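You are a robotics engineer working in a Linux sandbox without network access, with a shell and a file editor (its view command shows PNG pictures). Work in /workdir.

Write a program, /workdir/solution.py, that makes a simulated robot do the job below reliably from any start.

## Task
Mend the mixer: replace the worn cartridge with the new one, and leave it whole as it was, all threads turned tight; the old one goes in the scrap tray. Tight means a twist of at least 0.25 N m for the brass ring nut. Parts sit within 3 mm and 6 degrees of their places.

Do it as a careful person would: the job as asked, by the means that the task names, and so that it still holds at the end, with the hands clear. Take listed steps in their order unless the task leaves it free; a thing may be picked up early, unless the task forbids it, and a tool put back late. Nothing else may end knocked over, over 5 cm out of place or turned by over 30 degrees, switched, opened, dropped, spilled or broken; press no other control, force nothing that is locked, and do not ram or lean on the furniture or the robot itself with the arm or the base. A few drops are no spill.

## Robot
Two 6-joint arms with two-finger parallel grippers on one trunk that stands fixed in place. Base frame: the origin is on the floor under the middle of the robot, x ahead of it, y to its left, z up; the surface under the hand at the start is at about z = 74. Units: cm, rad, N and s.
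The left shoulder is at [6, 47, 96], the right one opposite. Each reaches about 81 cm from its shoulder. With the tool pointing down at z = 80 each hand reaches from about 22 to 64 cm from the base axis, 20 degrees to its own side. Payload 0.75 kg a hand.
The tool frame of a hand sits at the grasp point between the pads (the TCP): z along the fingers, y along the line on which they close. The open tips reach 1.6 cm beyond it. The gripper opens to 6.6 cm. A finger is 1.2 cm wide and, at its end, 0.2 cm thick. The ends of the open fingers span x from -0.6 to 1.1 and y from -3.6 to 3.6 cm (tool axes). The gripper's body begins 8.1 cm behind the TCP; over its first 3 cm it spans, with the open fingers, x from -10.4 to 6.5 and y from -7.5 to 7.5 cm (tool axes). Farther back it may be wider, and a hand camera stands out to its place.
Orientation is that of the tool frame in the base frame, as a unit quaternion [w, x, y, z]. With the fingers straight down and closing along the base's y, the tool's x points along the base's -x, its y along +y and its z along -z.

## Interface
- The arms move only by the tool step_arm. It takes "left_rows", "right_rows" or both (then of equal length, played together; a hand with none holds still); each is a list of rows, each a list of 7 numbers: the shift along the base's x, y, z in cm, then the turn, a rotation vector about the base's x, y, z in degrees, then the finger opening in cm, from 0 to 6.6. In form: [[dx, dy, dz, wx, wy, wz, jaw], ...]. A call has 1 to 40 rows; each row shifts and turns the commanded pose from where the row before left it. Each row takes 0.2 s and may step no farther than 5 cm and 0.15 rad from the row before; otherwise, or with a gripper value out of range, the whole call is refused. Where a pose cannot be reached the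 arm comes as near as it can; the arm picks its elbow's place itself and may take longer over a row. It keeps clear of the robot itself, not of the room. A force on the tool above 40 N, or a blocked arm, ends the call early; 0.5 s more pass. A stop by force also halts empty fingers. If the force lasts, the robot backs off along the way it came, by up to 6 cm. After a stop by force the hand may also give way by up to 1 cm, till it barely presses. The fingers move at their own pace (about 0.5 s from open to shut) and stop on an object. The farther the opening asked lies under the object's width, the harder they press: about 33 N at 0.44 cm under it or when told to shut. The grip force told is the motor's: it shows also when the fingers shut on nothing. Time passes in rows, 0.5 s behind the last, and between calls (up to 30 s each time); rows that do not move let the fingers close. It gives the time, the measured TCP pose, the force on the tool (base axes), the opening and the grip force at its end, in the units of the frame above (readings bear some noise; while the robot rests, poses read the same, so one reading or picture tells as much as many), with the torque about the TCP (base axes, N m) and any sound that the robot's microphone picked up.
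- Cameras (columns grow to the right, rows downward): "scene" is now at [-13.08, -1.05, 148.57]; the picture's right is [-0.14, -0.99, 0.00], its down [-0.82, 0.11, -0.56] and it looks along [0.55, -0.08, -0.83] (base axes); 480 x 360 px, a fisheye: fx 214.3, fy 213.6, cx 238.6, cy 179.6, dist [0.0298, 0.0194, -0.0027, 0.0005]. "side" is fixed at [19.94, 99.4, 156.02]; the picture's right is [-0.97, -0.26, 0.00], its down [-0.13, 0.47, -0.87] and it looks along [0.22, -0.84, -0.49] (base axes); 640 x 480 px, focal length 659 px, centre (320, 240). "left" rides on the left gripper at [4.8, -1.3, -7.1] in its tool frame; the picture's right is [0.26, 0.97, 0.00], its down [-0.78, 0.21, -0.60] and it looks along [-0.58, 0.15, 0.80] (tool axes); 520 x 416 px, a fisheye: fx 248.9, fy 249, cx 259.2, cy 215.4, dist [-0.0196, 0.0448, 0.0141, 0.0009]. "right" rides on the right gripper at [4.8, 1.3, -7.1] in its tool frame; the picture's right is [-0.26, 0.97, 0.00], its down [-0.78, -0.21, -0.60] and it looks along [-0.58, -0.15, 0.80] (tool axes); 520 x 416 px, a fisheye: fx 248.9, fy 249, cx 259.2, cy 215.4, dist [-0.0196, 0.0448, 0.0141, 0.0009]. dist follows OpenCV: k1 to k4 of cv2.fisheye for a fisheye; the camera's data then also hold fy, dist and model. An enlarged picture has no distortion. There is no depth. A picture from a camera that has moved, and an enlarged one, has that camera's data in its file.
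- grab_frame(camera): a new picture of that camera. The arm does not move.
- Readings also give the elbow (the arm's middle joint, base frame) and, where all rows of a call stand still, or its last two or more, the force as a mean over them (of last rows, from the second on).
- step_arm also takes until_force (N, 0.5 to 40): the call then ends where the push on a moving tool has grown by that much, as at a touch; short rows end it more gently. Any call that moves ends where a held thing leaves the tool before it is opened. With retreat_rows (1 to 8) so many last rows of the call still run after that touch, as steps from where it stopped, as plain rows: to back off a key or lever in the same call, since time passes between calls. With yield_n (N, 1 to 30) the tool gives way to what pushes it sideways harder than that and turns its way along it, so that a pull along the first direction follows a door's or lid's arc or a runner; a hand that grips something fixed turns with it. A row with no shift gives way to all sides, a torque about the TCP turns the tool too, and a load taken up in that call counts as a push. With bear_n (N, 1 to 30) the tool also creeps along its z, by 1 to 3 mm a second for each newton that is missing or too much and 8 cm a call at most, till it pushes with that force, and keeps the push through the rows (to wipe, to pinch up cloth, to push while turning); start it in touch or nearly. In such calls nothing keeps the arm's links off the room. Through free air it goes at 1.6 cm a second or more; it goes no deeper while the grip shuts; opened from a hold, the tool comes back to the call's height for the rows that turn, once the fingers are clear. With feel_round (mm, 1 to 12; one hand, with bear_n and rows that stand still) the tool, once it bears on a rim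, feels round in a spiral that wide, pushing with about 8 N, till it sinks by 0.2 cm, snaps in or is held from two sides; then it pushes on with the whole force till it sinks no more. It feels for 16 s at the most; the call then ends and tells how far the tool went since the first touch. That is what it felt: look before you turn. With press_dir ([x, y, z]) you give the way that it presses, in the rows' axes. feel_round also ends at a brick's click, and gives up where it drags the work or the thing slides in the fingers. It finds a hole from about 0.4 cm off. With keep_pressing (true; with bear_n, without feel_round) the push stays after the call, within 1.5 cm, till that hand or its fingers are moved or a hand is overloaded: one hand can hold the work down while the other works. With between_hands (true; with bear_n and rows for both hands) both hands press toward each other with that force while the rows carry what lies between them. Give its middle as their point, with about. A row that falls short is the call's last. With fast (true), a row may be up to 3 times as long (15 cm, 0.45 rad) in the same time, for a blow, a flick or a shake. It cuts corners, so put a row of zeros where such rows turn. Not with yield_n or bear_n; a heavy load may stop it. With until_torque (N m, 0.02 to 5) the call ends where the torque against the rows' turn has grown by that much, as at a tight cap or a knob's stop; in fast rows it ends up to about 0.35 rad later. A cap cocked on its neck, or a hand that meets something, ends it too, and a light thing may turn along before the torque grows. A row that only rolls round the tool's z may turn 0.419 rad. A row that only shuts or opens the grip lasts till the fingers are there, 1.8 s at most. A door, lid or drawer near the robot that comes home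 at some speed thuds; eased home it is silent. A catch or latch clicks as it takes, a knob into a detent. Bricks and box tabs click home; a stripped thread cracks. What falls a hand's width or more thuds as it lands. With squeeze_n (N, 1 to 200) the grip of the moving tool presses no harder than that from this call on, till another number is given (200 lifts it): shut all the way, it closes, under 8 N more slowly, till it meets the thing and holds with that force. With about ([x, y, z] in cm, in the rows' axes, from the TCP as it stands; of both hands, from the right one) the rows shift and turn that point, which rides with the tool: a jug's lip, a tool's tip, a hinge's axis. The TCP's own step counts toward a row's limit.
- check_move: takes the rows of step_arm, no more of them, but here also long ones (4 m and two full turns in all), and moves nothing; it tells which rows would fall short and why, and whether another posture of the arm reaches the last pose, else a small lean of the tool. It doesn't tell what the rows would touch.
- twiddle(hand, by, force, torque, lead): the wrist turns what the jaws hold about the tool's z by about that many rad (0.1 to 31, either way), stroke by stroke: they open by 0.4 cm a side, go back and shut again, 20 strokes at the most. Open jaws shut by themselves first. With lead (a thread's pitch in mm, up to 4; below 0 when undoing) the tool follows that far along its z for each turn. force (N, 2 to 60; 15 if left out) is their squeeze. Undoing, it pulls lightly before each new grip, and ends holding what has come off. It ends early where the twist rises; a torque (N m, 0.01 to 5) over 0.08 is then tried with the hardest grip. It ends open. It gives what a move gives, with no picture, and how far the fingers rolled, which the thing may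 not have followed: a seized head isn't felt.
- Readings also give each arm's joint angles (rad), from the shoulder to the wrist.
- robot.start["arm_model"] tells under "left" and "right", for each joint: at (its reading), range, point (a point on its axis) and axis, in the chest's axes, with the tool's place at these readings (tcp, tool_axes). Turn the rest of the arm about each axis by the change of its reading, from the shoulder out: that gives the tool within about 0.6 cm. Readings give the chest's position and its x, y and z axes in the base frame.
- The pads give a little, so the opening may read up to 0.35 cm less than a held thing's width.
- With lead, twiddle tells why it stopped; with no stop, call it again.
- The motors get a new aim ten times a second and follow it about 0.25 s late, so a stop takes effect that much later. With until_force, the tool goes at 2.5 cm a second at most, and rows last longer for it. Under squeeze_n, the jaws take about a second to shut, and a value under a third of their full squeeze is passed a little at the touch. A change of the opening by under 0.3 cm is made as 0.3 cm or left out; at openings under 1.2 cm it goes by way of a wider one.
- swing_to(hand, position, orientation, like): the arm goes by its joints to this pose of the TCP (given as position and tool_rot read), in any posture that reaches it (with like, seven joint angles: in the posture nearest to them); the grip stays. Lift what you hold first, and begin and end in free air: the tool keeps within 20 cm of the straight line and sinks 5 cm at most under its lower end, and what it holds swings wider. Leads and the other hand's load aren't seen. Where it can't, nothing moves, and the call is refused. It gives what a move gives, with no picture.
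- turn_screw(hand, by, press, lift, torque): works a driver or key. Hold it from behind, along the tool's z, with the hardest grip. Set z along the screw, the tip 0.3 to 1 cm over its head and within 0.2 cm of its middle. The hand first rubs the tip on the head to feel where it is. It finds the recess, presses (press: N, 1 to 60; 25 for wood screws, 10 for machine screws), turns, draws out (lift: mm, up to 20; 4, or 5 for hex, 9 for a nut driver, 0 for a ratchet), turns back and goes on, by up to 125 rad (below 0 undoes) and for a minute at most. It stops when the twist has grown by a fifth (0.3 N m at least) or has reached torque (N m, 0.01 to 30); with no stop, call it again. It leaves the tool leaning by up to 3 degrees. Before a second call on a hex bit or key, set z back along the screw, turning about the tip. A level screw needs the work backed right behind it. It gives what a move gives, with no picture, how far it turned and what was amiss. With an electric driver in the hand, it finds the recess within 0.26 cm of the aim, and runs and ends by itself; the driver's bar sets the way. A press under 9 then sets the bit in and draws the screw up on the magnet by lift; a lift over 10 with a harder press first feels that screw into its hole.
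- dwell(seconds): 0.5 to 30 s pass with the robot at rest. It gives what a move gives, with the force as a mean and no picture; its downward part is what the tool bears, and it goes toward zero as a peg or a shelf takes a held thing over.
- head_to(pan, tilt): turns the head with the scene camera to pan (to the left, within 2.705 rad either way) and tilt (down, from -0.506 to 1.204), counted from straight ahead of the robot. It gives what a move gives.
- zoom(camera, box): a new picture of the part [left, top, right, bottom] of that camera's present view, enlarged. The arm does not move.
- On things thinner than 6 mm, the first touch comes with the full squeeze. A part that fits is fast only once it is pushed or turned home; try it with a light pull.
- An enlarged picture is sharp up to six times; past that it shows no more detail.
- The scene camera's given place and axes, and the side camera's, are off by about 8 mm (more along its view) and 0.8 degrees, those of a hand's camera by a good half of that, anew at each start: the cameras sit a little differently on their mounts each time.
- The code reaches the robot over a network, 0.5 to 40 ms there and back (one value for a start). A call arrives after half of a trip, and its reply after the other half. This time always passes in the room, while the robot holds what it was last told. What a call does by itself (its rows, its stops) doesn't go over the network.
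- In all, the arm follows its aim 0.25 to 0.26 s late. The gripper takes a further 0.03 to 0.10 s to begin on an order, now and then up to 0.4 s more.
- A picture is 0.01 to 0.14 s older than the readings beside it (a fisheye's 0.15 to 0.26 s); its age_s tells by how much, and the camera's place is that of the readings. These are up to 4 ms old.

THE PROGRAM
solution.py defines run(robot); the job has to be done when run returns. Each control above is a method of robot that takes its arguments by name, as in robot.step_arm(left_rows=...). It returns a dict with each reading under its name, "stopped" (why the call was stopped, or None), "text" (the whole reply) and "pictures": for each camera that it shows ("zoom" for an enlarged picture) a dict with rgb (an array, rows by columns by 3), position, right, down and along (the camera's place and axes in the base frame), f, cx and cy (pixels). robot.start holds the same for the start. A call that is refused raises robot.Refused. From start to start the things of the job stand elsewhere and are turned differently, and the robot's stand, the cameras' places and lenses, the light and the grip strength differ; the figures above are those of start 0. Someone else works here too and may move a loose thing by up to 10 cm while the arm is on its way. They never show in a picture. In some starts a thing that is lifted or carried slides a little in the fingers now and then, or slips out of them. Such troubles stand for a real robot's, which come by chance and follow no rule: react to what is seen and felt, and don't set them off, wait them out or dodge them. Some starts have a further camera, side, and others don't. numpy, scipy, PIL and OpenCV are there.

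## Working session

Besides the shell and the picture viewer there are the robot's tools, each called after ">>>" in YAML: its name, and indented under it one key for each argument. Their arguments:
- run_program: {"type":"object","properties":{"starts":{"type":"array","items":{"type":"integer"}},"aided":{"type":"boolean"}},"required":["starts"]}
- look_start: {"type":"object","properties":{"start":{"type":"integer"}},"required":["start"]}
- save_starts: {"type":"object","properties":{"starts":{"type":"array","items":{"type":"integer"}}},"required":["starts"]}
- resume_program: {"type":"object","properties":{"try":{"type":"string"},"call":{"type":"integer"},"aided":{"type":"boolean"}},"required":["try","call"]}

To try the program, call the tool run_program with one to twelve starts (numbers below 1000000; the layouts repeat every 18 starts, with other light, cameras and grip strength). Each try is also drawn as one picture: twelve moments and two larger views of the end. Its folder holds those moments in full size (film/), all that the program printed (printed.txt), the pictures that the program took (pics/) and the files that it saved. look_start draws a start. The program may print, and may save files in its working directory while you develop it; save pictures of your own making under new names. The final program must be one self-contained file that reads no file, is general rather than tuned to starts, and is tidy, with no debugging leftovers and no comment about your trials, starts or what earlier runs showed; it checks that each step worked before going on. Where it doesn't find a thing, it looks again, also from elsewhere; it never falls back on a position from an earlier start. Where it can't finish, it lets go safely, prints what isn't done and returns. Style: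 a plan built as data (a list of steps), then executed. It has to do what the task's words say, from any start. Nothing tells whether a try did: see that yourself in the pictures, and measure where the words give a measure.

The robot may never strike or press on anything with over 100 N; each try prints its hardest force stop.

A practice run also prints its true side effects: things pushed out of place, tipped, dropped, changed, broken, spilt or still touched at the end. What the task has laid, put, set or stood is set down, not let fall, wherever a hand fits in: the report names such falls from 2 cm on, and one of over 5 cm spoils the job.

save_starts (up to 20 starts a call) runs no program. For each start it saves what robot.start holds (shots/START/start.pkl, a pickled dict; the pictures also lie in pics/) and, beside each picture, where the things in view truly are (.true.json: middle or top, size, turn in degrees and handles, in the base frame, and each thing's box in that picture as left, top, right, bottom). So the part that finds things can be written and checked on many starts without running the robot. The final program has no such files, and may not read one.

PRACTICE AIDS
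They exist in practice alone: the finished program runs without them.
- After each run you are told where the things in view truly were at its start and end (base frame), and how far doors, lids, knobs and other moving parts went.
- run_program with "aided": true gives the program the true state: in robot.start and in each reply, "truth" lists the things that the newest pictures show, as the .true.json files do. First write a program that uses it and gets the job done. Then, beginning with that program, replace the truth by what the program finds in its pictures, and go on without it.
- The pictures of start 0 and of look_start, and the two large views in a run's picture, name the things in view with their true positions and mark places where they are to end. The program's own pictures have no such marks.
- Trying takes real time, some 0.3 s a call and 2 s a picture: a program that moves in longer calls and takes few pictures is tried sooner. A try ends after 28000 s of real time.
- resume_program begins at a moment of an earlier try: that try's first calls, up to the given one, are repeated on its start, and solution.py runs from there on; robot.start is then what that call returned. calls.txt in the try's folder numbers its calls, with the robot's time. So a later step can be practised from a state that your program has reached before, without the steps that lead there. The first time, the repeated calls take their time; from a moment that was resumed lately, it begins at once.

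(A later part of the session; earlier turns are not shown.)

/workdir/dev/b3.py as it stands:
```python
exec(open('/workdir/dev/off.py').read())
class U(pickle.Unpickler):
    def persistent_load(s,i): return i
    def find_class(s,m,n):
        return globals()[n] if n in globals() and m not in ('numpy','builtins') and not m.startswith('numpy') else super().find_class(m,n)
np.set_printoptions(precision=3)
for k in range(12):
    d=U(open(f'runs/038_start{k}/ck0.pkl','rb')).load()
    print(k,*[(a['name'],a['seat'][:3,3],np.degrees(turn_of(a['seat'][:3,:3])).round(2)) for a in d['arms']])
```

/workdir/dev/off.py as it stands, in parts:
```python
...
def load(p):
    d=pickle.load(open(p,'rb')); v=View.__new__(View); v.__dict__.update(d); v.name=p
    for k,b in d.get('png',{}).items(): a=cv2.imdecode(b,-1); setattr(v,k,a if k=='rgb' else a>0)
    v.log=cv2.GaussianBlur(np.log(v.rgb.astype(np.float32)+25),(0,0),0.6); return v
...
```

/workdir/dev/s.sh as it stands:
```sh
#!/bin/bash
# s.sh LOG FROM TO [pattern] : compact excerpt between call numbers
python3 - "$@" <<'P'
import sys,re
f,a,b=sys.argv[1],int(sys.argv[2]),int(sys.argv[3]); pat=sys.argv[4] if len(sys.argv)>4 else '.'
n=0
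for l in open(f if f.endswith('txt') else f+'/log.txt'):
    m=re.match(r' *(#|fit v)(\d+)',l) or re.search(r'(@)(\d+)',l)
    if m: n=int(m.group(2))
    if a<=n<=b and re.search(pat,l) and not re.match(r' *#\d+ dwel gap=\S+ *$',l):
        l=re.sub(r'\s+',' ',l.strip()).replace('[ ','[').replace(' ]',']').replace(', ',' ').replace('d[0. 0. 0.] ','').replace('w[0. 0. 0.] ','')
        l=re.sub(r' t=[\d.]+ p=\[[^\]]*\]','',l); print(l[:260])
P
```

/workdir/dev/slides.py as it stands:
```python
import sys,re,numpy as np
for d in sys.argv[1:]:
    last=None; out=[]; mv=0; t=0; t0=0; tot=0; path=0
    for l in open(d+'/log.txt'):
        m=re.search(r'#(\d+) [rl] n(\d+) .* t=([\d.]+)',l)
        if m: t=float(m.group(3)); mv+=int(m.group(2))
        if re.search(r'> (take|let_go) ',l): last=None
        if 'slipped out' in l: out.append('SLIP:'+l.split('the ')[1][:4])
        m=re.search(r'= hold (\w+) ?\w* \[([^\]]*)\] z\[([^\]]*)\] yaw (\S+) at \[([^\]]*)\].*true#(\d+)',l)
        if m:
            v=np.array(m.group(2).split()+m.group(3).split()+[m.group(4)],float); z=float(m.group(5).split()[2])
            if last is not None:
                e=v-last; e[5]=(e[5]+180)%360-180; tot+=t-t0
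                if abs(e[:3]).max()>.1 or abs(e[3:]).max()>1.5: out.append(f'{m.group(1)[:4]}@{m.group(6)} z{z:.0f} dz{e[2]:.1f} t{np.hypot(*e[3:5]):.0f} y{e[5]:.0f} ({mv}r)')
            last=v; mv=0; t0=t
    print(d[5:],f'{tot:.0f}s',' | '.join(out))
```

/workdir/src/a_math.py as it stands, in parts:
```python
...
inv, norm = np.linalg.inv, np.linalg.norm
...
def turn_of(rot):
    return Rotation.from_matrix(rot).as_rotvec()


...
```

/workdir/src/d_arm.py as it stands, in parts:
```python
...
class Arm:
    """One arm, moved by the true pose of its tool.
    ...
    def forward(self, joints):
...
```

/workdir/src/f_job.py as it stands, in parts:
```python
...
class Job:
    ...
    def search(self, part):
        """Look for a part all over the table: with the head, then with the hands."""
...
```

```bash
cd /workdir && cat >> dev/b3.py <<'E'
import re
print()
for k in (0,1,8,11,5,2):
    run=f'runs/038_start{k}'
    vs=sorted(int(re.search(r'v(\d+)',f).group(1)) for f in glob.glob(run+'/v*.pkl'))
    for f in sorted(glob.glob(run+'/ck*.pkl'),key=lambda f:int(re.search(r'ck(\d+)',f).group(1))):
        d=U(open(f,'rb')).load(); n=d['n']
        for m in (n,n-1):
            if m in vs:
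                v=pickle.load(open(f'{run}/v{m}.pkl','rb'))
                if v['dist'] is not None and 'joints' in v:
                    a=[a for a in d['arms'] if a['name']=='right'][0]
                    s=inv(a['read'])@v['told']
                    if norm(s[:3,3])<10: print(k,n,s[:3,3],np.degrees(turn_of(s[:3,:3])).round(2),'start seat',a['seat'][:3,3])
E
python3 dev/b3.py | tail -n +13
```

```text
0 32 [ 4.792  1.133 -7.101] [-25.68 -33.3  100.89] start seat [ 4.796  1.142 -7.092]
0 64 [ 4.714  1.228 -7.094] [-25.57 -33.52 100.91] start seat [ 4.796  1.142 -7.092]
0 104 [ 4.949  1.269 -7.097] [-25.8  -33.34 100.91] start seat [ 4.796  1.142 -7.092]
0 196 [ 4.819  1.423 -7.087] [-25.67 -33.51 100.88] start seat [ 4.796  1.142 -7.092]
0 308 [ 4.826  1.148 -7.071] [-25.64 -33.47 100.87] start seat [ 4.796  1.142 -7.092]
0 420 [ 4.93   1.341 -7.098] [-25.74 -33.49 100.9 ] start seat [ 4.796  1.142 -7.092]
0 477 [ 4.892  1.211 -7.08 ] [-25.64 -33.38 100.88] start seat [ 4.796  1.142 -7.092]
0 547 [ 4.707  1.172 -7.062] [-25.5  -33.32 100.94] start seat [ 4.796  1.142 -7.092]
1 33 [ 4.804  1.432 -7.119] [-25.67 -33.41 100.89] start seat [ 4.781  1.432 -7.124]
1 68 [ 4.779  1.415 -7.087] [-25.67 -33.32 100.84] start seat [ 4.781  1.432 -7.124]
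1 110 [ 4.695  1.193 -7.099] [-25.65 -33.42 100.91] start seat [ 4.781  1.432 -7.124]
1 205 [ 4.649  1.314 -7.049] [-25.64 -33.47 100.8 ] start seat [ 4.781  1.432 -7.124]
1 401 [ 4.645  1.189 -7.096] [-25.64 -33.35 100.85] start seat [ 4.781  1.432 -7.124]
1 514 [ 4.705  1.15  -7.111] [-25.71 -33.4  100.82] start seat [ 4.781  1.432 -7.124]
8 36 [ 4.71   1.213 -7.113] [-25.72 -33.44 100.9 ] start seat [ 4.695  1.242 -7.123]
8 77 [ 4.71   1.319 -7.098] [-25.7  -33.38 100.84] start seat [ 4.695  1.242 -7.123]
8 131 [ 4.844  1.183 -7.102] [-25.68 -33.35 100.82] start seat [ 4.695  1.242 -7.123]
8 258 [ 4.886  1.331 -7.088] [-25.58 -33.38 100.92] start seat [ 4.695  1.242 -7.123]
11 34 [ 4.719  1.126 -7.12 ] [-25.65 -33.29 100.86] start seat [ 4.749  1.133 -7.092]
11 69 [ 4.677  1.222 -7.08 ] [-25.67 -33.47 100.71] start seat [ 4.749  1.133 -7.092]
11 112 [ 4.916  1.176 -7.116] [-25.65 -33.28 100.88] start seat [ 4.749  1.133 -7.092]
11 216 [ 4.931  1.361 -7.102] [-25.82 -33.36 100.84] start seat [ 4.749  1.133 -7.092]
11 400 [ 4.966  1.243 -7.09 ] [-25.8  -33.38 100.83] start seat [ 4.749  1.133 -7.092]
11 519 [ 4.663  1.229 -7.094] [-25.57 -33.45 100.77] start seat [ 4.749  1.133 -7.092]
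11 568 [ 4.871  1.127 -7.113] [-25.75 -33.34 100.83] start seat [ 4.749  1.133 -7.092]
11 673 [ 4.675  1.194 -7.119] [-25.66 -33.38 100.88] start seat [ 4.749  1.133 -7.092]
5 33 [ 4.844  1.157 -7.07 ] [-25.5  -33.49 100.75] start seat [ 4.847  1.162 -7.111]
5 81 [ 4.755  1.151 -7.081] [-25.66 -33.53 100.79] start seat [ 4.847  1.162 -7.111]
5 121 [ 4.924  1.239 -7.091] [-25.55 -33.36 100.77] start seat [ 4.847  1.162 -7.111]
5 222 [ 4.934  1.283 -7.127] [-25.58 -33.32 100.86] start seat [ 4.847  1.162 -7.111]
5 417 [ 4.925  1.223 -7.084] [-25.53 -33.35 100.72] start seat [ 4.847  1.162 -7.111]
5 547 [ 4.849  1.385 -7.111] [-25.56 -33.2  100.8 ] start seat [ 4.847  1.162 -7.111]
5 603 [ 4.902  1.258 -7.118] [-25.48 -33.46 100.88] start seat [ 4.847  1.162 -7.111]
5 653 [ 4.835  1.394 -7.085] [-25.65 -33.19 100.94] start seat [ 4.847  1.162 -7.111]
2 34 [ 4.954  1.282 -7.089] [-25.81 -33.32 100.82] start seat [ 4.935  1.334 -7.077]
2 70 [ 4.932  1.156 -7.084] [-25.76 -33.22 100.81] start seat [ 4.935  1.334 -7.077]
2 112 [ 4.858  1.446 -7.076] [-25.76 -33.54 100.83] start seat [ 4.935  1.334 -7.077]
2 205 [ 4.89   1.414 -7.098] [-25.79 -33.43 100.84] start seat [ 4.935  1.334 -7.077]
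2 380 [ 4.965  1.35  -7.101] [-25.76 -33.31 100.86] start seat [ 4.935  1.334 -7.077]
2 497 [ 4.657  1.381 -7.103] [-25.62 -33.46 100.8 ] start seat [ 4.935  1.334 -7.077]
2 597 [ 4.854  1.429 -7.079] [-25.79 -33.43 100.81] start seat [ 4.935  1.334 -7.077]
2 647 [ 4.653  1.29  -7.089] [-25.67 -33.35 100.76] start seat [ 4.935  1.334 -7.077]
```

```bash
cd /workdir && cat > dev/b4.py <<'E'
exec(open('/workdir/dev/b3.py').read().split('np.set_print')[0])
import re
np.set_printoptions(precision=3)
for k in (0,1,8,11,5):
    run=f'runs/038_start{k}'
    vs=sorted(int(re.search(r'v(\d+)',f).group(1)) for f in glob.glob(run+'/v*.pkl'))
    for f in sorted(glob.glob(run+'/ck*.pkl'),key=lambda f:int(re.search(r'ck(\d+)',f).group(1))):
        d=U(open(f,'rb')).load(); n=d['n']
        for m in (n,n-1):
            if m in vs:
                v=pickle.load(open(f'{run}/v{m}.pkl','rb'))
                if v['dist'] is not None and 'joints' in v:
                  for a in d['arms']:
                    s=inv(a['read'])@v['told']
                    if norm(s[:3,3])<10:
                        A=Arm.__new__(Arm); A.__dict__.update(a); fk=A.forward(a['joints'])[0]
                        o=a['read'][:3,:3]@(s[:3,3]-[4.8,1.28*(1 if a['name']=='right' else -1),-7.09]); print(k,n,a['name'][0],o,f'|{norm(o):.3f}| ang {np.degrees(np.arctan2(o[1],o[0])):.0f} bearing {np.degrees(a["joints"][0]):.0f} roll {np.degrees(a["joints"][5]):.0f}',a['read'][:3,3])
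E
python3 dev/b4.py; python3 - <<'E'
import pickle,glob
d=pickle.load(open(sorted(glob.glob('/workdir/shots/*/start.pkl'))[0],'rb'))
print(d['arm_model']['right'])
E
```

```text
0 32 r [-0.031 -0.144  0.011] |0.148| ang -102 bearing 42 roll 57 [ 41.76 -16.39  97.48]
0 64 r [-0.001 -0.101  0.002] |0.101| ang -90 bearing 42 roll 102 [ 28.86 -27.26  79.89]
0 104 r [ 0.021 -0.148  0.008] |0.150| ang -82 bearing 64 roll -29 [31.86  5.11 78.98]
0 196 r [-0.006 -0.144 -0.008] |0.144| ang -92 bearing 53 roll -116 [ 28.55 -17.74  79.42]
0 308 r [-0.032 -0.13  -0.02 ] |0.136| ang -104 bearing 41 roll 45 [ 42.04 -16.41  93.28]
0 420 r [-0.003 -0.143  0.012] |0.144| ang -91 bearing 42 roll -71 [ 41.67 -16.14  92.1 ]
0 477 r [-0.026 -0.112 -0.009] |0.116| ang -103 bearing 41 roll 2 [ 41.69 -16.66  90.38]
0 547 r [ 0.014 -0.142 -0.025] |0.145| ang -84 bearing 41 roll 77 [ 42.12 -16.63  94.33]
1 33 r [0.    0.153 0.02 ] |0.155| ang 90 bearing 53 roll 56 [37.83 -7.18 97.4 ]
1 68 r [ 0.013  0.136 -0.01 ] |0.137| ang 84 bearing 53 roll 53 [ 27.02 -20.3   79.57]
1 110 r [ 0.006  0.136 -0.002] |0.137| ang 88 bearing 66 roll -59 [29.34  2.82 79.4 ]
1 205 r [-0.01   0.159 -0.013] |0.160| ang 94 bearing 69 roll -12 [28.01 10.93 78.84]
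1 401 r [ 0.059  0.17  -0.005] |0.180| ang 71 bearing 53 roll -47 [37.49 -7.18 92.99]
1 514 r [0.049 0.155 0.005] |0.163| ang 73 bearing 53 roll -72 [37.34 -7.27 92.15]
8 36 r [ 0.084 -0.075  0.02 ] |0.115| ang -42 bearing 43 roll 48 [ 42.54 -12.85  98.02]
8 77 r [ 0.083 -0.053  0.004] |0.098| ang -33 bearing 41 roll 95 [ 30.16 -25.13  79.88]
8 131 r [ 0.076 -0.074  0.009] |0.107| ang -44 bearing 59 roll -12 [31.68 -3.36 79.85]
8 258 r [ 0.081 -0.059 -0.005] |0.100| ang -36 bearing 53 roll -123 [ 29.64 -14.44  79.99]
11 34 r [ 0.058 -0.165  0.019] |0.176| ang -71 bearing 47 roll 55 [ 36.89 -12.26  97.91]
11 69 r [ 0.039 -0.13  -0.016] |0.137| ang -73 bearing 43 roll 87 [ 26.81 -25.88  79.9 ]
11 112 r [ 0.046 -0.15   0.017] |0.158| ang -73 bearing 56 roll -9 [36.29  2.   79.58]
11 216 r [ 0.08  -0.132  0.002] |0.154| ang -59 bearing 61 roll -96 [ 25.12 -10.27  80.21]
11 400 r [ 0.062 -0.158 -0.013] |0.170| ang -69 bearing 46 roll -54 [ 36.57 -12.43  93.84]
11 519 r [ 0.063 -0.132 -0.001] |0.146| ang -64 bearing 47 roll 90 [ 37.   -12.49  92.36]
11 568 r [ 0.058 -0.159  0.012] |0.170| ang -70 bearing 46 roll -0 [ 36.37 -12.71  90.92]
11 673 r [ 0.056 -0.143  0.019] |0.154| ang -69 bearing 46 roll 80 [ 36.84 -12.42  94.62]
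5 33 r [-0.049 -0.121 -0.025] |0.133| ang -112 bearing 51 roll 53 [36.53 -7.17 97.89]
5 81 r [-0.047 -0.128 -0.007] |0.136| ang -110 bearing 53 roll 95 [ 26.66 -20.35  79.82]
5 121 r [-0.014 -0.13  -0.001] |0.131| ang -96 bearing 66 roll -1 [27.13  3.9  79.66]
5 222 r [-0.065 -0.123  0.001] |0.139| ang -118 bearing 38 roll -39 [ 36.19 -20.43  79.99]
5 417 r [-0.053 -0.127 -0.009] |0.137| ang -113 bearing 51 roll 7 [36.47 -7.22 93.83]
5 547 r [-0.05  -0.104  0.023] |0.117| ang -116 bearing 51 roll -78 [36.54 -7.   92.15]
5 603 r [-0.036 -0.098  0.028] |0.109| ang -110 bearing 51 roll -7 [36.46 -7.34 91.02]
5 653 r [-0.039 -0.112 -0.005] |0.119| ang -109 bearing 51 roll -93 [36.27 -7.1  94.51]
{'at': [0.67335, -0.01326, 0.00017, 1.46119, -0.00017, 1.70815, 0.66986], 'range': [[-3.05433, 3.05433], [-1.81514, 1.22173], [0.0, 0.0], [0.03491, 3.10669], [-3.05433, 3.05433], [-1.8326, 2.19911], [-3.05433, 3.05433]], 'point': [[6.0, -47.0, -4.8], [6.0, -47.0, 0.0], [6.0, -47.0, 0.0], [10.34, -43.54, 30.08], [25.86, -31.16, 32.53], [33.62, -24.97, 33.75], [33.5, -25.07, 23.28]], 'axis': [[0.0, 0.0, 1.0], [-0.6236, 0.7818, 0.0], [0.0, 0.0, 0.0], [-0.6236, 0.7818, 0.0], [0.7759, 0.6189, 0.1226], [-0.6236, 0.7818, -0.0001], [-0.0112, -0.0091, -0.9999]], 'slides': [False, False, False, False, False, False, False], 'tcp': [33.4, -25.15, 13.78], 'tool_axes': [[-0.9999, -0.0026, 0.0105], [-0.0027, 1.0, -0.0091], [-0.0104, -0.0091, -0.9999]]}
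```

```bash
cd /workdir; grep -l "slipped out" runs/03[5-8]*/log.txt; for r in $(grep -l "slipped out" runs/03[5-8]*/log.txt); do echo "== $r"; grep -B9 -m1 "slipped out" $r | grep -v dwel | cut -c1-330; done; ls runs/038_start7 | grep -v '^v\|^ck'
```

```text
runs/036_start3/log.txt
runs/036_start9/log.txt
runs/038_start7/log.txt
== runs/036_start3/log.txt
    > sight_mixer  right @46
      fit v48 mixer_shape n355 sc187 sh0.53 d[ 0.01 -0.03  0.  ] [-0.   0.1 -0. ]
      = place True err [-2.4 -0.8  0.9  2.6  2.3 -4.4] [ 0.68  1.06 -0.01] tool [ 48.41 -12.72  94.65] z[-0.3  0.1] yaw -34.0
     #49 r n6 d[ 0.07  0.07 -3.08] w[0.  0.  0.2]  t=75.7 p=[47.33, -11.42, 92.15] F=[11.8, 11.9, 2.5] Tz=0.01 gap=6.59 gf=0.0 
     = z 92.34 strain 0.77
   #50 r n2 d[0. 0. 0.] w[0. 0. 0.]  t=77.4 p=[47.21, -11.54, 91.95] F=[9.6, 10.3, 2.6] Tz=-0.06 gap=4.1 gf=32.9 
  > rise  right 3.33 pace=0.50 @50
   #51 r n10 d[-0.14 -0.14  4.17] w[ 0.3 -0.4 -0.2]  t=80.4 p=[47.15, -11.59, 95.35] F=[4.9, 4.3, 1.9] Tz=-0.03 gap=0.0 gf=24.7 heard: pop | stopped in row 10 (right hand): the held thing left the tool; the commanded pose is now the measured one
   !! the lever slipped out of the hand
== runs/036_start9/log.txt
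    fit v238 worn cartridge n148 sc95 sh0.64 d[-0.02  0.02 -0.03] [-0.2 -0.3  0.6]
    fit v239 worn cartridge n163 sc96 sh0.59 d[-0.   -0.01  0.02] [-0.1  0.1 -0.3]
    = hold worn cartridge [-0.13 -0.25  5.43] z[-0.4  0.3] yaw 60.0 at [33.06  3.1  77.43] z[-0.4 -0.5] yaw 60.0 <true#239 [33.8, 4.3, 80.9] foot 77.4 yaw -120.0 tilt 1>
 > travel  left [49.7   8.02 85.83] z[-0.4 -0.3] yaw 135.0 @239
  #240 l n18 d[16.69  5.55  3.18] w[-0.3 -0.1 14.2]  t=400.4 p=[50.44, 9.01, 86.74] F=[-8.1, 5.9, -1.7] Tz=0.01 gap=0.0 gf=23.5 stopped in row 18 (left hand): the held thing left the tool; the commanded pose is now the measured one
  !! the worn cartridge slipped out of the hand
== runs/038_start7/log.txt
   fit v61 lever n113 sc70 sh0.62 d[ 0.03 -0.09 -0.  ] [-0.1 -0.1 -0.9]
   fit v62 lever n116 sc80 sh0.69 d[-0.02  0.02  0.05] [ 0.2 -0.   0.4]
   = hold lever [ 0.3  -0.    2.02] z[-0.3 -0. ] yaw -179.7 at [ 43.05 -17.49  92.92] z[-0. -0.] yaw -36.1 <true#62 [44.6, -18.9, 94.8] foot 92.8 yaw -35.0 tilt 0>
 > set_aside  right @62
  > set_down  right [ 30.35 -29.03  74.  ] z[0. 0.] yaw -60.0 @62
   > travel  right [ 30.5  -29.29  79.22] z[-0.2  0.2] yaw 120.3 @62
    #63 r n34 d[-12.88 -11.55 -17.2 ] w[ -1.4   1.4 -24.4]  t=108.5 p=[35.13, -23.94, 97.57] F=[0.6, 0.0, 0.8] Tz=-0.02 gap=0.0 gf=25.9 heard: thud, thud | stopped in row 12 (right hand): the held thing left the tool; the commanded pose is now the measured one
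    !! the lever slipped out of the hand
calls.txt
film
film.png
log.txt
pics
printed.txt
solution.py
```

```bash
cd /workdir && python3 dev/slides.py runs/036_start* runs/038_start* runs/035_start14 | cut -c1-600
```

```text
036_start0 86s dome@87 z77 dz0.2 t3 y0 (36r) | worn@210 z77 dz0.0 t0 y-2 (29r)
036_start1 98s 
036_start10 83s 
036_start3 13s SLIP:leve
036_start7 69s 
036_start9 57s worn@204 z77 dz0.0 t1 y-5 (34r) | SLIP:worn
038_start0 204s worn@224 z77 dz0.0 t0 y-2 (29r) | new@256 z77 dz0.5 t1 y1 (52r) | dome@447 z93 dz0.1 t1 y0 (29r)
038_start1 538s worn@233 z77 dz0.0 t0 y3 (21r) | dome@581 z89 dz-0.0 t7 y0 (7r) | dome@608 z93 dz-0.4 t2 y0 (30r) | dome@626 z89 dz-0.0 t6 y0 (6r) | dome@668 z89 dz-0.0 t4 y0 (6r) | dome@685 z89 dz-0.0 t2 y0 (7r) | dome@701 z89 dz-0.0 t5 y0 (6r) | dome@728 z89 dz-0.1 t5 y0 (7r) | dome@763 z89 dz-0.1 t4 y0 (6r) | dome@798 z76 dz1.0 t4 y-4 (96r) | dome@807 z77 dz0.2 t1 y-0 (26r)
038_start10 26s 
038_start11 303s worn@302 z78 dz-0.0 t0 y-5 (34r) | new@375 z87 dz0.0 t0 y-2 (76r) | new@383 z88 dz0.0 t0 y2 (24r)
038_start2 247s worn@273 z77 dz0.0 t1 y-2 (32r) | dome@545 z93 dz0.3 t3 y0 (31r) | dome@568 z93 dz-0.7 t0 y0 (36r)
038_start3 378s leve@683 z91 dz0.1 t3 y2 (108r)
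038_start4 239s new@332 z88 dz0.0 t0 y-4 (70r) | new@352 z87 dz0.1 t1 y-2 (42r) | dome@523 z88 dz0.1 t0 y0 (82r)
038_start5 231s leve@71 z77 dz0.1 t4 y7 (34r) | worn@303 z77 dz0.0 t0 y2 (38r) | ring@441 z92 dz0.4 t3 y0 (34r) | ring@451 z89 dz0.2 t2 y0 (34r) | ring@458 z89 dz0.2 t2 y0 (24r)
038_start6 210s worn@291 z78 dz0.1 t0 y-4 (23r)
038_start7 0s SLIP:leve
038_start8 155s 
038_start9 194s dome@109 z77 dz0.3 t0 y0 (27r) | worn@231 z77 dz0.0 t0 y-4 (34r) | leve@574 z92 dz0.0 t3 y2 (34r)
035_start14 434s worn@218 z77 dz0.0 t0 y-4 (40r) | new@252 z89 dz0.1 t0 y3 (18r) | new@264 z87 dz0.4 t1 y2 (84r) | dome@468 z88 dz0.6 t1 y0 (84r) | dome@478 z88 dz0.4 t1 y0 (60r) | leve@537 z91 dz-0.0 t1 y-3 (24r) | leve@572 z91 dz-0.0 t1 y-4 (84r) | leve@583 z92 dz0.0 t3 y-2 (84r)
```

```bash
cd /workdir && python3 - <<'E'
from PIL import Image
import glob
fs=sorted(glob.glob('runs/038_start7/film/*')); print(fs)
E
ls runs/036_start3/film; grep -A14 -m1 "slipped out" runs/036_start3/log.txt | cut -c1-200; ls runs/036_start3/v*.jpg | tr '\n' ' '
```

```text
['runs/038_start7/film/00_0s.png', 'runs/038_start7/film/01_12s.png', 'runs/038_start7/film/02_36s.png', 'runs/038_start7/film/03_56s.png', 'runs/038_start7/film/04_75s.png', 'runs/038_start7/film/05_98s.png', 'runs/038_start7/film/06_116s.png', 'runs/038_start7/film/07_153s.png', 'runs/038_start7/film/08_183s.png', 'runs/038_start7/film/09_219s.png', 'runs/038_start7/film/10_271s.png', 'runs/038_start7/film/11_310s.png']
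00_0s.png
01_23s.png
02_48s.png
03_76s.png
04_103s.png
05_132s.png
06_175s.png
07_221s.png
08_281s.png
09_350s.png
10_437s.png
11_530s.png
   !! the lever slipped out of the hand
> recover  @51
 #52 r n2 d[0. 0. 0.] w[0. 0. 0.]  t=81.8 p=[47.15, -11.59, 95.34] F=[4.4, 3.2, 0.4] Tz=0.01 gap=6.59 gf=0.1 heard: thud
 > rise  right 5 @52
  #53 r n5 d[0.01 0.01 4.31] w[-0.5  0.7 -0.5]  t=83.3 p=[47.22, -11.53, 99.93] F=[-18.3, -15.2, -8.4] Tz=-0.01 gap=6.59 gf=0.1 
> take_off  lever @53
 > search  lever @53
  #54 r n14 d[-20.2  -32.77   6.24] w[-3.6  1.3 34.1]  t=86.7 p=[27.26, -44.15, 106.8] F=[6.6, 0.7, 5.0] Tz=-0.02 gap=6.59 gf=0.1 
  > sight  Head lever [ 47. -20.  74.] 26 @54
   = sight lever False <true#55 [72.4, -48.7, 1.6] foot -1.3 yaw 79.0 tilt 90>
  > sight  Head lever [47.  0. 74.] 26 @55
   fit v56 lever n138 sc24 sh0.19 d[-1.3  -0.22  0.16] [ 0.5 -0.4  0.3]
   fit v56 lever n135 sc21 sh0.17 d[-0.33  1.16 -0.09] [-0.5  0.1 -1.1]
   fit v56 lever n136 sc29 sh0.24 d[ 1.63 -0.97 -0.21] [0.  0.3 5.9]
   = sight lever False <true#56 [72.4, -48.7, 1.6] foot -1.3 yaw 79.0 tilt 90>
runs/036_start3/v10.jpg runs/036_start3/v100.jpg runs/036_start3/v104.jpg runs/036_start3/v105.jpg runs/036_start3/v106.jpg runs/036_start3/v109.jpg runs/036_start3/v11.jpg runs/036_start3/v114.jpg runs/036_start3/v118.jpg runs/036_start3/v12.jpg runs/036_start3/v121.jpg runs/036_start3/v124.jpg runs/036_start3/v125.jpg runs/036_start3/v126.jpg runs/036_start3/v130.jpg runs/036_start3/v131.jpg runs/036_start3/v132.jpg runs/036_start3/v133.jpg runs/036_start3/v137.jpg runs/036_start3/v141.jpg runs/036_start3/v145.jpg runs/036_start3/v148.jpg runs/036_start3/v15.jpg runs/036_start3/v153.jpg runs/036_start3/v156.jpg runs/036_start3/v159.jpg runs/036_start3/v162.jpg runs/036_start3/v163.jpg runs/036_start3/v164.jpg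 runs/036_start3/v165.jpg runs/036_start3/v170.jpg runs/036_start3/v179.jpg runs/036_start3/v187.jpg runs/036_start3/v188.jpg runs/036_start3/v192.jpg runs/036_start3/v193.jpg runs/036_start3/v205.jpg runs/036_start3/v206.jpg runs/036_start3/v21.jpg runs/036_start3/v210.jpg runs/036_start3/v218.jpg runs/036_start3/v237.jpg runs/036_start3/v243.jpg runs/036_start3/v25.jpg runs/036_start3/v268.jpg runs/036_start3/v278.jpg runs/036_start3/v287.jpg runs/036_start3/v29.jpg runs/036_start3/v299.jpg runs/036_start3/v306.jpg runs/036_start3/v32.jpg runs/036_start3/v38.jpg runs/036_start3/v42.jpg runs/036_start3/v48.jpg runs/036_start3/v5.jpg runs/036_start3/v55.jpg runs/036_start3/v56.jpg runs/036_start3/v57.jpg runs/036_start3/v6.jpg runs/036_start3/v61.jpg runs/036_start3/v64.jpg runs/036_start3/v68.jpg runs/036_start3/v7.jpg runs/036_start3/v71.jpg runs/036_start3/v75.jpg runs/036_start3/v78.jpg runs/036_start3/v8.jpg runs/036_start3/v81.jpg runs/036_start3/v84.jpg runs/036_start3/v85.jpg runs/036_start3/v86.jpg runs/036_start3/v87.jpg runs/036_start3/v9.jpg runs/036_start3/v91.jpg runs/036_start3/v92.jpg runs/036_start3/v93.jpg runs/036_start3/v96.jpg 
```

```bash
cd /workdir && for k in 2 3 6; do echo "=== $k"; grep -n '!!' runs/038_start$k/log.txt | cut -c1-120; done; n=$(grep -m1 -B30 '!!' runs/038_start2/log.txt | grep -o '@[0-9]*' | tail -1 | tr -d @); dev/s.sh runs/038_start2 $((n-3)) $((n+12)) | cut -c1-200
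```

```text
=== 2
921:  !! the dome cover does not snap home
969:  !! the dome cover does not snap home
=== 3
868:     !! the right hand cannot get at the dome cover
=== 6
544:    !! the fingers did not close on the new cartridge
fit v530 mixer_shape n146 sc86 sh0.59 d[0. -0.05 0.01] [-0. 0. -0.]
= place True err [-0.7 0.2 -0.3 0.9 0.8 0.6] [-0.03 -0.87 -0.04] tool [41.77 -7.55 91.09] z[0.3 0.2] yaw 44.7
fit v530 dome cover n94 sc67 sh0.71 d[0.02 0. -0.07] [-0.3 0.1 -0.]
fit v531 dome cover n96 sc61 sh0.64 d[0.01 -0.01 0.02] [-0.1 0.1 0.]
= hold dome cover [0.17 0.31 2.5] z[-0.1 -0.1] yaw -120.0 at [41.52 -7.81 88.6] z[0.1 0.1] yaw -15.3 <true#531 [42.0 -6.9 90.7] foot 88.7 yaw -45.0 tilt 0>
#532 r n2 d[-0.02 -0.02 -1.09] w[-0. -0. -0.] F=[1.7 1.2 4.8] Tz=-0.03 gap=5.1 gf=30.5
= z 90.22 strain 0.23 [41.54 -7.83 87.73] z[0. 0.1] yaw -15.3
> snap_on [41.77 -7.55 87.7] z[-0.1 -0.1] yaw -135.2 @532
#533 r n5 d[-0.04 -0.05 -2.58] w[-0. -0. -0.] F=[3.0 4.0 7.5] Tz=-0.08 gap=5.1 gf=30.3
= z 87.72 strain 0.32 [41.55 -7.93 85.22] z[-0.1 0.] yaw -15.4
#534 r n1 d[-0.01 -0.01 -0.4] w[-0. -0. -0.] F=[6.4 8.4 12.6] Tz=-0.01 gap=5.1 gf=30.0
= z 87.70 strain 0.70 [41.6 -7.86 85.2] z[-0.2 -0.3] yaw -15.4
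#535 r n1 d[-0.01 -0.01 -0.4] w[-0. -0. -0.] F=[4.6 6.5 16.9] Tz=0.02 gap=5.1 gf=30.2
= z 87.69 strain 1.09 [41.61 -7.85 85.19] z[-0.4 -0.4] yaw -15.4
#536 r n1 d[-0.01 -0.01 -0.4] w[-0. -0. -0.] F=[2.3 2.1 19.5] Tz=-0.04 gap=5.1 gf=30.2
= z 87.62 strain 1.42 [41.65 -7.82 85.12] z[-0.6 -0.5] yaw -15.4
#537 r n1 d[-0.01 -0.01 -0.4] w[-0. -0. -0.] F=[4.0 3.6 20.1] Tz=-0.03 gap=5.1 gf=29.7
= z 87.41 strain 1.61 [41.72 -7.74 84.9] z[-0.8 -0.9] yaw -15.4
#538 r n1 d[-0.01 -0.01 -0.4] w[-0. -0. -0.] F=[2.2 2.8 19.8] Tz=-0.02 gap=5.1 gf=30.1
= z 87.25 strain 1.86 [41.78 -7.71 84.75] z[-1.1 -1.1] yaw -15.3
#539 r n1 d[-0.01 -0.02 -0.4] w[-0. -0. -0.] F=[1.5 2.4 21.2] Tz=-0.04 gap=5.1 gf=29.8
= z 86.99 strain 2.00 [41.82 -7.63 84.49] z[-1.2 -1.2] yaw -15.3
!! the dome cover does not snap home
> recover @539
#540 r n4 d[0.07 0.09 1.98] F=[-6.7 -7.3 -3.1] Tz=0.01 gap=5.1 gf=29.7 heard: snap
= z 86.85 strain -0.15 [41.72 -7.73 84.35] z[-0.4 -0.5] yaw -15.3
> rise right 5 @540
#541 r n6 d[0.05 0.06 5.03] w[0. -0. 0.1] F=[0.5 1.2 -7.6] Tz=-0.02 gap=5.1 gf=29.9 heard: pop
> put_on dome cover @541
> enter dome cover @541
> travel right [41.77 -7.55 95.4] z[-0.1 -0.1] yaw -135.2 @541
#542 r n8 d[0.05 0.15 5.21] w[1.7 -1.3 0.2] F=[18.0 20.5 2.9] Tz=0.01 gap=5.1 gf=29.8
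> sight_mixer right @542
fit v544 mixer_shape n211 sc114 sh0.54 d[-0.02 0.04 0.03] [0.1 0.1 -0.]
= place True err [-0.7 0.2 -0.3 0.8 0.9 0.5] [-0.02 -0.87 -0.04] tool [42.01 -7.45 95.63] z[-0.1 0.4] yaw 45.1
fit v544 dome cover n95 sc65 sh0.72 d[0.26 0.48 -0.32] [2.2 -1.4 -0.]
```

```bash
cd /workdir && sed -n 835,880p runs/038_start3/log.txt | grep -v 'dwel\|#[0-9]* [rl] ' | cut -c1-200; echo; sed -n 515,560p runs/038_start6/log.txt | grep -v dwel | cut -c1-220
```

```text
  > leave_nut  @501
   > rise  right 4.00 @502
 > check_seat  ring nut @503
  > sight_mixer  right ring nut @503
    fit v508 mixer_shape n176 sc102 sh0.58 d[ 0.08 -0.08  0.01] [-0.  -0.1 -0. ]
    = place True err [-2.4 -0.9  0.7  2.7  2.5 -4.2] [ 0.7   1.22 -0.29] tool [ 48.21 -12.    92.21] z[0.6 1.7] yaw 105.7
  fit v508 ring nut n154 sc76 sh0.49 d[ 0.   -0.   -0.04] [-0.1 -0.1  0. ]
  fit v509 ring nut n154 sc81 sh0.53 d[-0.   -0.03  0.07] [0.1 0.2 0. ]
==== 10 press the dome cover on @509 t=893.1
> put_on  dome cover @509
 > fetch  right dome cover (0, 15) @509
  > pick_up  right dome cover (0, 15) @509
   > take  right dome cover (0, 15) @509
    > reach_for  right dome cover (0, 15) @509
     > travel  right [36.7  -4.68 81.8 ] z[0. 0.] yaw -120.0 6.60 @509
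     > sight  right dome cover @510
      fit v514 dome cover n110 sc1 sh0.01 d[0.16 0.16 0.02] [-0.1  0.1  0. ]
      fit v514 dome cover n112 sc54 sh0.50 d[ 0.57  0.57 -0.69] [-1.   1.1  0. ]
      fit v515 dome cover n112 sc75 sh0.72 d[-0.65 -0.47  0.61] [ 1.2 -1.1  0. ]
      = sight dome cover [44.91  0.62 74.  ] z[0. 0.] yaw 0.0 <true#515 [43.6, 0.9, 76.0] foot 74.0 yaw -30.0 tilt 0>
     !! the right hand cannot get at the dome cover
> recover  @515
 > rise  right 5 @516
> put_on  dome cover @517
 > fetch  right dome cover (0, 15) @517
  > pick_up  left dome cover [15] @517
   > take  left dome cover [15] @517
    > reach_for  left dome cover [15] @517
     > travel  left [44.93  0.59 81.84] z[  7.4 -12.8] yaw 120.0 6.60 @517

     > travel  right [57.43 -3.85 85.02] z[19. 19.] yaw -135.0 4.20 @299
      #300 l n18 d[-19.58  35.88  23.04] w[-1.3 -1.8 46.8]  t=505.5 p=[26.61, 44.29, 108.36] F=[7.3, -2.1, 4.5] Tz=0.02 gap=4.15 gf=0.1 
      #301 r n29 d[ 29.03  39.15 -22.91] w[ 15.9 -21.2  39.4]  t=512.3 p=[55.96, -5.07, 83.89] F=[-1.7, -1.1, 3.9] Tz=0.08 gap=4.15 gf=0.0 
     > sight  right new cartridge @301
      fit v305 new cartridge n235 sc115 sh0.50 d[ 0.39  0.09 -0.22] [ -0.8  -0.8 -24.8]
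      fit v305 new cartridge n223 sc136 sh0.61 d[ 0.31 -0.21 -0.19] [-1.1  0.4 11.1]
      fit v306 new cartridge n223 sc126 sh0.57 d[-0.02  0.03  0.05] [-0.1 -0.2  0.3]
      = sight new cartridge [58.02 -3.82 74.  ] z[0. 0.] yaw 56.3 <true#306 [56.8, -3.6, 77.4] foot 74.0 yaw -124.0 tilt 0>
     > settle right [57.91 -3.93 82.42] z[19. 19.] yaw -135.0 within=0.08 @306
      #307 r n3 d[ 2.02 -0.64  2.97] w[ 0.5 -2.6 -1.1]  t=518.7 p=[57.81, -5.85, 85.8] F=[-10.2, -6.7, -2.7] Tz=-0.07 gap=4.15 gf=0.1 
      #308 r n11 d[-0.83  0.96 -4.16] w[-0.4  1.1  1. ]  t=521.5 p=[57.24, -4.63, 82.95] F=[-1.2, -2.3, 2.9] Tz=0.03 gap=4.15 gf=0.0 
      #309 r n14 d[ 0.01 -0.36 -0.18] w[-0.3  0.3 -0.3]  t=524.8 p=[57.36, -5.22, 82.59] F=[-3.3, -2.0, 3.2] Tz=0.02 gap=4.15 gf=0.0 
      #310 r n14 d[-0.11  0.17  0.15] w[-0.   0.   0.1]  t=528.2 p=[57.04, -5.16, 82.45] F=[-11.7, -8.7, 3.3] Tz=0.05 gap=4.15 gf=0.0 
      #311 r n14 d[0.12 0.07 0.18] w[ 0.1 -0.2 -0. ]  t=531.5 p=[57.22, -4.92, 82.71] F=[-3.3, -1.8, 3.3] Tz=0.03 gap=4.15 gf=0.1 
      #312 r n14 d[ 0.02 -0.07  0.03] w[-0.1  0.1 -0.2]  t=534.8 p=[57.15, -5.11, 82.56] F=[-9.6, -6.7, 3.5] Tz=0.05 gap=4.15 gf=0.1 
      #313 r n14 d[0.05 0.04 0.12] w[ 0.1 -0.   0. ]  t=538.2 p=[57.26, -5.05, 82.79] F=[-5.7, -4.2, 3.6] Tz=0.08 gap=4.15 gf=0.1 
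      = miss [ 0.01 -0.02  0.03] 0.10
     > sight  right new cartridge @313
      fit v315 new cartridge n234 sc116 sh0.51 d[ 0.44  0.16 -0.11] [ -0.7  -0.5 -28.5]
      fit v315 new cartridge n223 sc126 sh0.57 d[ 0.41 -0.19 -0.09] [-0.7  0.3 10.8]
      fit v316 new cartridge n223 sc131 sh0.59 d[-0.02  0.02  0.05] [-0.  -0.3  0.4]
      = sight new cartridge [57.9  -3.79 74.  ] z[0. 0.] yaw 56.2 <true#316 [56.8, -3.6, 77.4] foot 74.0 yaw -124.0 tilt 0>
      #317 r n6 d[ 0.09 -0.   -3.07] w[-0.1 -0.  -0.3]  t=543.2 p=[57.22, -5.0, 79.46] F=[-11.8, -8.7, 3.3] Tz=0.06 gap=4.15 gf=0.0 
      = z 79.15 strain -0.27
    #318 r n2 d[0. 0. 0.] w[0. 0. 0.]  t=544.3 p=[57.34, -4.94, 79.49] F=[-12.4, -9.4, 3.4] Tz=-0.02 gap=2.83 gf=33.6 
    !! the fingers did not close on the new cartridge
> recover  @318
 #319 r n2 d[0. 0. 0.] w[0. 0. 0.]  t=545.5 p=[57.34, -5.01, 79.45] F=[-14.8, -12.3, 2.9] Tz=-0.07 gap=6.6 gf=0.1 
 > rise  right 5 @319
  #320 r n8 d[0.12 0.1  6.43] w[ 0.7 -1.1  0.4]  t=547.6 p=[57.15, -5.09, 83.56] F=[3.2, 2.8, -7.8] Tz=-0.09 gap=6.6 gf=0.0 
> put_on  new cartridge @320
 > fetch  right new cartridge (0,) @320
  > pick_up  right new cartridge [28] @320
   > take  right new cartridge [28] @320
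    > reach_for  right new cartridge [28] @320
     > travel  right [57.79 -3.9  85.02] z[19. 19.] yaw -135.0 4.20 @320
      #321 r n6 d[-0.29 -0.18 -0.5 ] w[-0.7  0.7  0.3]  t=553.2 p=[57.22, -4.9, 85.96] F=[0.8, 0.8, 3.1] Tz=0.04 gap=4.2 gf=0.3 
     > sight  right new cartridge @321
      fit v325 new cartridge n236 sc132 sh0.57 d[ 0.29  0.07 -0.11] [ -0.5  -0.1 -32.5]
```

```bash
cd /workdir && grep -v 'dwel\|#[0-9]* [rl] \|fit v' runs/038_start10/log.txt | grep '= mixer\|= sight\|set_down\|!!\|> take ' | cut -c1-200 | head -30; cat dev/dry.py
```

```text
 = mixer [41.23 -5.81 74.  ] z[0. 0.] yaw -34.8 <true#7 [42.0, -7.0, 87.2] foot 85.2 yaw -35.0 tilt 0> ['17.0/180', '16.1/-89', '18.5/-2']
  = sight new cartridge [29.8  -1.78 74.  ] z[0. 0.] yaw 54.5 <true#9 [30.4, -2.9, 77.4] foot 74.0 yaw 55.0 tilt 0>
  = sight scrap tray False <true#10 [33.8, 15.6, 75.2] foot 74.0 yaw -112.0 tilt 0>
  = sight scrap tray [33.44 16.56 74.  ] z[0. 0.] yaw 158.0 <true#12 [33.8, 15.6, 75.2] foot 74.0 yaw -112.0 tilt 0>
  > take  right lever [0] @35
  > set_down  right [ 28.43 -17.41  74.  ] z[0. 0.] yaw -60.0 @64
   = sight lever [ 28.39 -17.35  74.  ] z[0. 0.] yaw -59.7 <true#82 [30.5, -21.1, 75.9] foot 74.0 yaw -60.0 tilt 0>
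  > take  right dome cover [0] @82
  > set_down  right [29.63  6.59 74.  ] z[0. 0.] yaw 15.0 @104
   = sight dome cover [29.62  6.39 74.  ] z[0. 0.] yaw 0.0 <true#121 [30.8, 5.6, 76.0] foot 74.0 yaw 15.0 tilt 0>
  > take  right ring nut [15] @182
  !! there is no room on the table for the ring nut
  !! there is no room on the table for the ring nut
  !! there is no room on the table for the ring nut
  !! there is no room on the table for the ring nut
  !! there is no room on the table for the ring nut
  !! there is no room on the table for the ring nut
  !! there is no room on the table for the ring nut
  !! the right arm was stopped: out of reach
  !! there is no room on the table for the ring nut
  !! the right arm was stopped: out of reach
exec(open('/workdir/dev/off.py').read())
LAY={0:((42,-17),(54.9,-2.7),(35.1,-5.5)),1:((37,-7),(39.6,12.3),(44.2,25.9)),2:((42,-7),(37.5,15.6),(51.9,14.5)),3:((47,-12),(39.1,6.5),(55.6,17.9)),4:((42,-12),(33.8,0),(48.1,7.8)),5:((37,-7),(32,11.2),(45.5,16.5)),6:((47,-22),(56.8,-3.6),(45.5,9.1)),7:((42,-17),(28.6,-12.2),(33.5,-1.4)),8:((42,-12),(52,5.7),(39.8,26.1)),9:((47,-17),(47.6,-2.9),(51.5,9.3)),10:((42,-7),(30.4,-2.9),(33.8,15.6)),11:((37,-12),(27.2,.8),(38.4,26.7)),12:((42,-22),(50,-7),(35.3,11.3)),13:((42,-12),(34.7,1.6),(32.7,18.7)),14:((42,-22),(35.8,-7.9),(34.2,3.1)),15:((47,-17),(47.9,7.1),(51.9,19.5)),16:((47,-17),(52.3,-4.3),(52.3,10.7)),17:((42,-12),(29,-8.5),(43.9,7.4))}
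class R: Refused=KeyError
class DArm(Arm):
    def go(s,*poses,pace=0,jaw=None):
        p=np.array(s.joints_along(between([s.pose,*poses],2.5))); s.joints=p[-1]; s.jaw=jaw or s.jaw; J.q3=min(J.q3,np.degrees(p[:,2].min()))
        if (p<s.limits[:,0]+.05).any() or (p>s.limits[:,1]-.05).any(): J.out.append('L%s'%np.degrees(p[((p<s.limits[:,0]+.05)|(p>s.limits[:,1]-.05)).any(1)][-1]).round())
    def settle(s,pose,**k): s.go(pose)
    def lower(s,cm): s.go(shift(z=-cm)@s.pose); return {'text':'snap'}
    def grip(s,jaw):
        s.gap=s.jaw=jaw
        if jaw>0: s.held=None
    def shut_on(s,p): s.gap=p.width
    def look(s): return True
    def measure_hold(s,v): pass
class DJob(Job):
    def sight(s,*a): return True
    def sight_mixer(s,*a): return True
    def unscrew(s): pass
    def screw_home(s): pass
    def check_seat(s,p): pass
    def travel(s,arm,goal,jaw=OPEN):
        st=arm.pose; r=s.bench.route(arm,goal,jaw); s.room=min(s.room,s.bench.room(between([st,*r],1),hand_boxes(arm.gap if arm.held else jaw,arm.held,arm.hold),table=True).min())
        if arm.held: s.top=max(s.top,max((p@arm.hold)[2,3] for p in r)-74)
        Job.travel(s,arm,goal,jaw)
    def set_down(s,arm,pose):
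        p=arm.held; t=pose@inv(arm.hold); s.out.append(f'{arm.name[0]}:{p.name[:4]}({pose[0,3]:.0f},{pose[1,3]:.0f}) t{lean(t@DOWN):.0f} r{s.bench.room([t],hand_boxes(opening(p),p,arm.hold),p)[0]:.1f}')
        s.marks.append((p,pose,t,arm.name)); Job.set_down(s,arm,pose)
    def take(s,arm,part,tilts=(0,)):
        Job.take(s,arm,part,tilts)
        if part not in s.bench.seated:
            r=s.bench.room([arm.pose],hand_boxes(opening(part)),part)[0]
            if r<2: s.out.append(f'(take {part.name[:4]} r{r:.1f})')
BD=pickle.load(open('/workdir/dev/borders.pkl','rb')); import os; ONLY=[int(a) for a in os.environ.get('ONLY','').split()]
ims=[]; rng=np.random.default_rng(int(sys.argv[1]) if len(sys.argv)>1 else 0); move=float(sys.argv[2]) if len(sys.argv)>2 else 0
for d in SC:
    k=int(d.split('start')[-1])%18; m,c,t=LAY[k]; t0=time.time()
    if ONLY and k not in ONLY: continue
    r=R(); r.start=pickle.load(open(f'/workdir/shots/{k}/start.pkl','rb'))
    J=DJob.__new__(DJob); J.robot=r; J.arms=[DArm(r,n) for n in('right','left')]; J.bench=None; J.out=[]; J.marks=[]; J.q3=99; J.room=9; J.top=0; J.main=J.arms[0]
    for a in J.arms: J.park(a)
    v=load(d+'/all.pkl'); at=np.array([*m,74.])
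    front,*sides,lf=[None if b is None else shift(*at)@b for b in BD[k]]
    B=J.bench=Bench(upright(at,-35),[e for e in(front,*sides,lf) if e is not None],lf)
    B.places[NEW]=upright((*c,74),rng.uniform(0,180)); B.places[TRAY]=upright((*t,74),v.truth.get('scrap tray',{'yaw':0})['yaw'])
    if move:
        p=[NEW,TRAY][rng.integers(2)]
        for _ in range(200):
            a=rng.uniform(0,6.3); q=shift(move*np.cos(a),move*np.sin(a))@B.places[p]; rad=2.5 if p is NEW else 7
            if B.inland(q[:3,3])>rad and norm(B.obstacles(p)[:,:2]-q[:2,3],axis=1).min()>rad: B.places[p]=q; break
        J.out.append(f'[{p.name[:4]}->{q[0,3]:.0f},{q[1,3]:.0f}]')
    new0=B.places[NEW]; ob=B.obstacles()
    try:
        for name,f,*a in PLAN[4:]: getattr(J,f.__name__)(*a)
    except Trouble as e: J.out.append(f'FAIL {name}: {e}')
    print(k,f'{time.time()-t0:.0f}s q3 {J.q3:.0f} room {J.room:.1f} top {J.top:.0f}',' '.join(J.out),flush=True)
    im=np.full((260,330,3),255,np.uint8); P=lambda p:(int(165-4*(p[1]+3)),int(260-4*(p[0]-12)))
    for b in B.borders: cv2.line(im,P(apply(b,(0,-80,0))),P(apply(b,(0,80,0))),(0,0,0),1)
    for p in ob: cv2.circle(im,P(p),1,(120,120,120),-1)
    for p,pose,tl,n in J.marks:
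        for q in apply(pose,np.vstack(p.skin())): cv2.circle(im,P(q),1,{LEVER:(0,0,0),DOME:(0,160,160),NUT:(220,170,0),NEW:(0,0,255),WORN:(200,0,200)}[p],-1)
        cv2.line(im,P(apply(tl,(0,-4,0))),P(apply(tl,(0,4,0))),(0,200,0) if n=='right' else (255,0,0),1)
    cv2.putText(im,str(k),(5,20),0,.6,(0,0,0)); ims.append(im)
sheet(ims,5)
```

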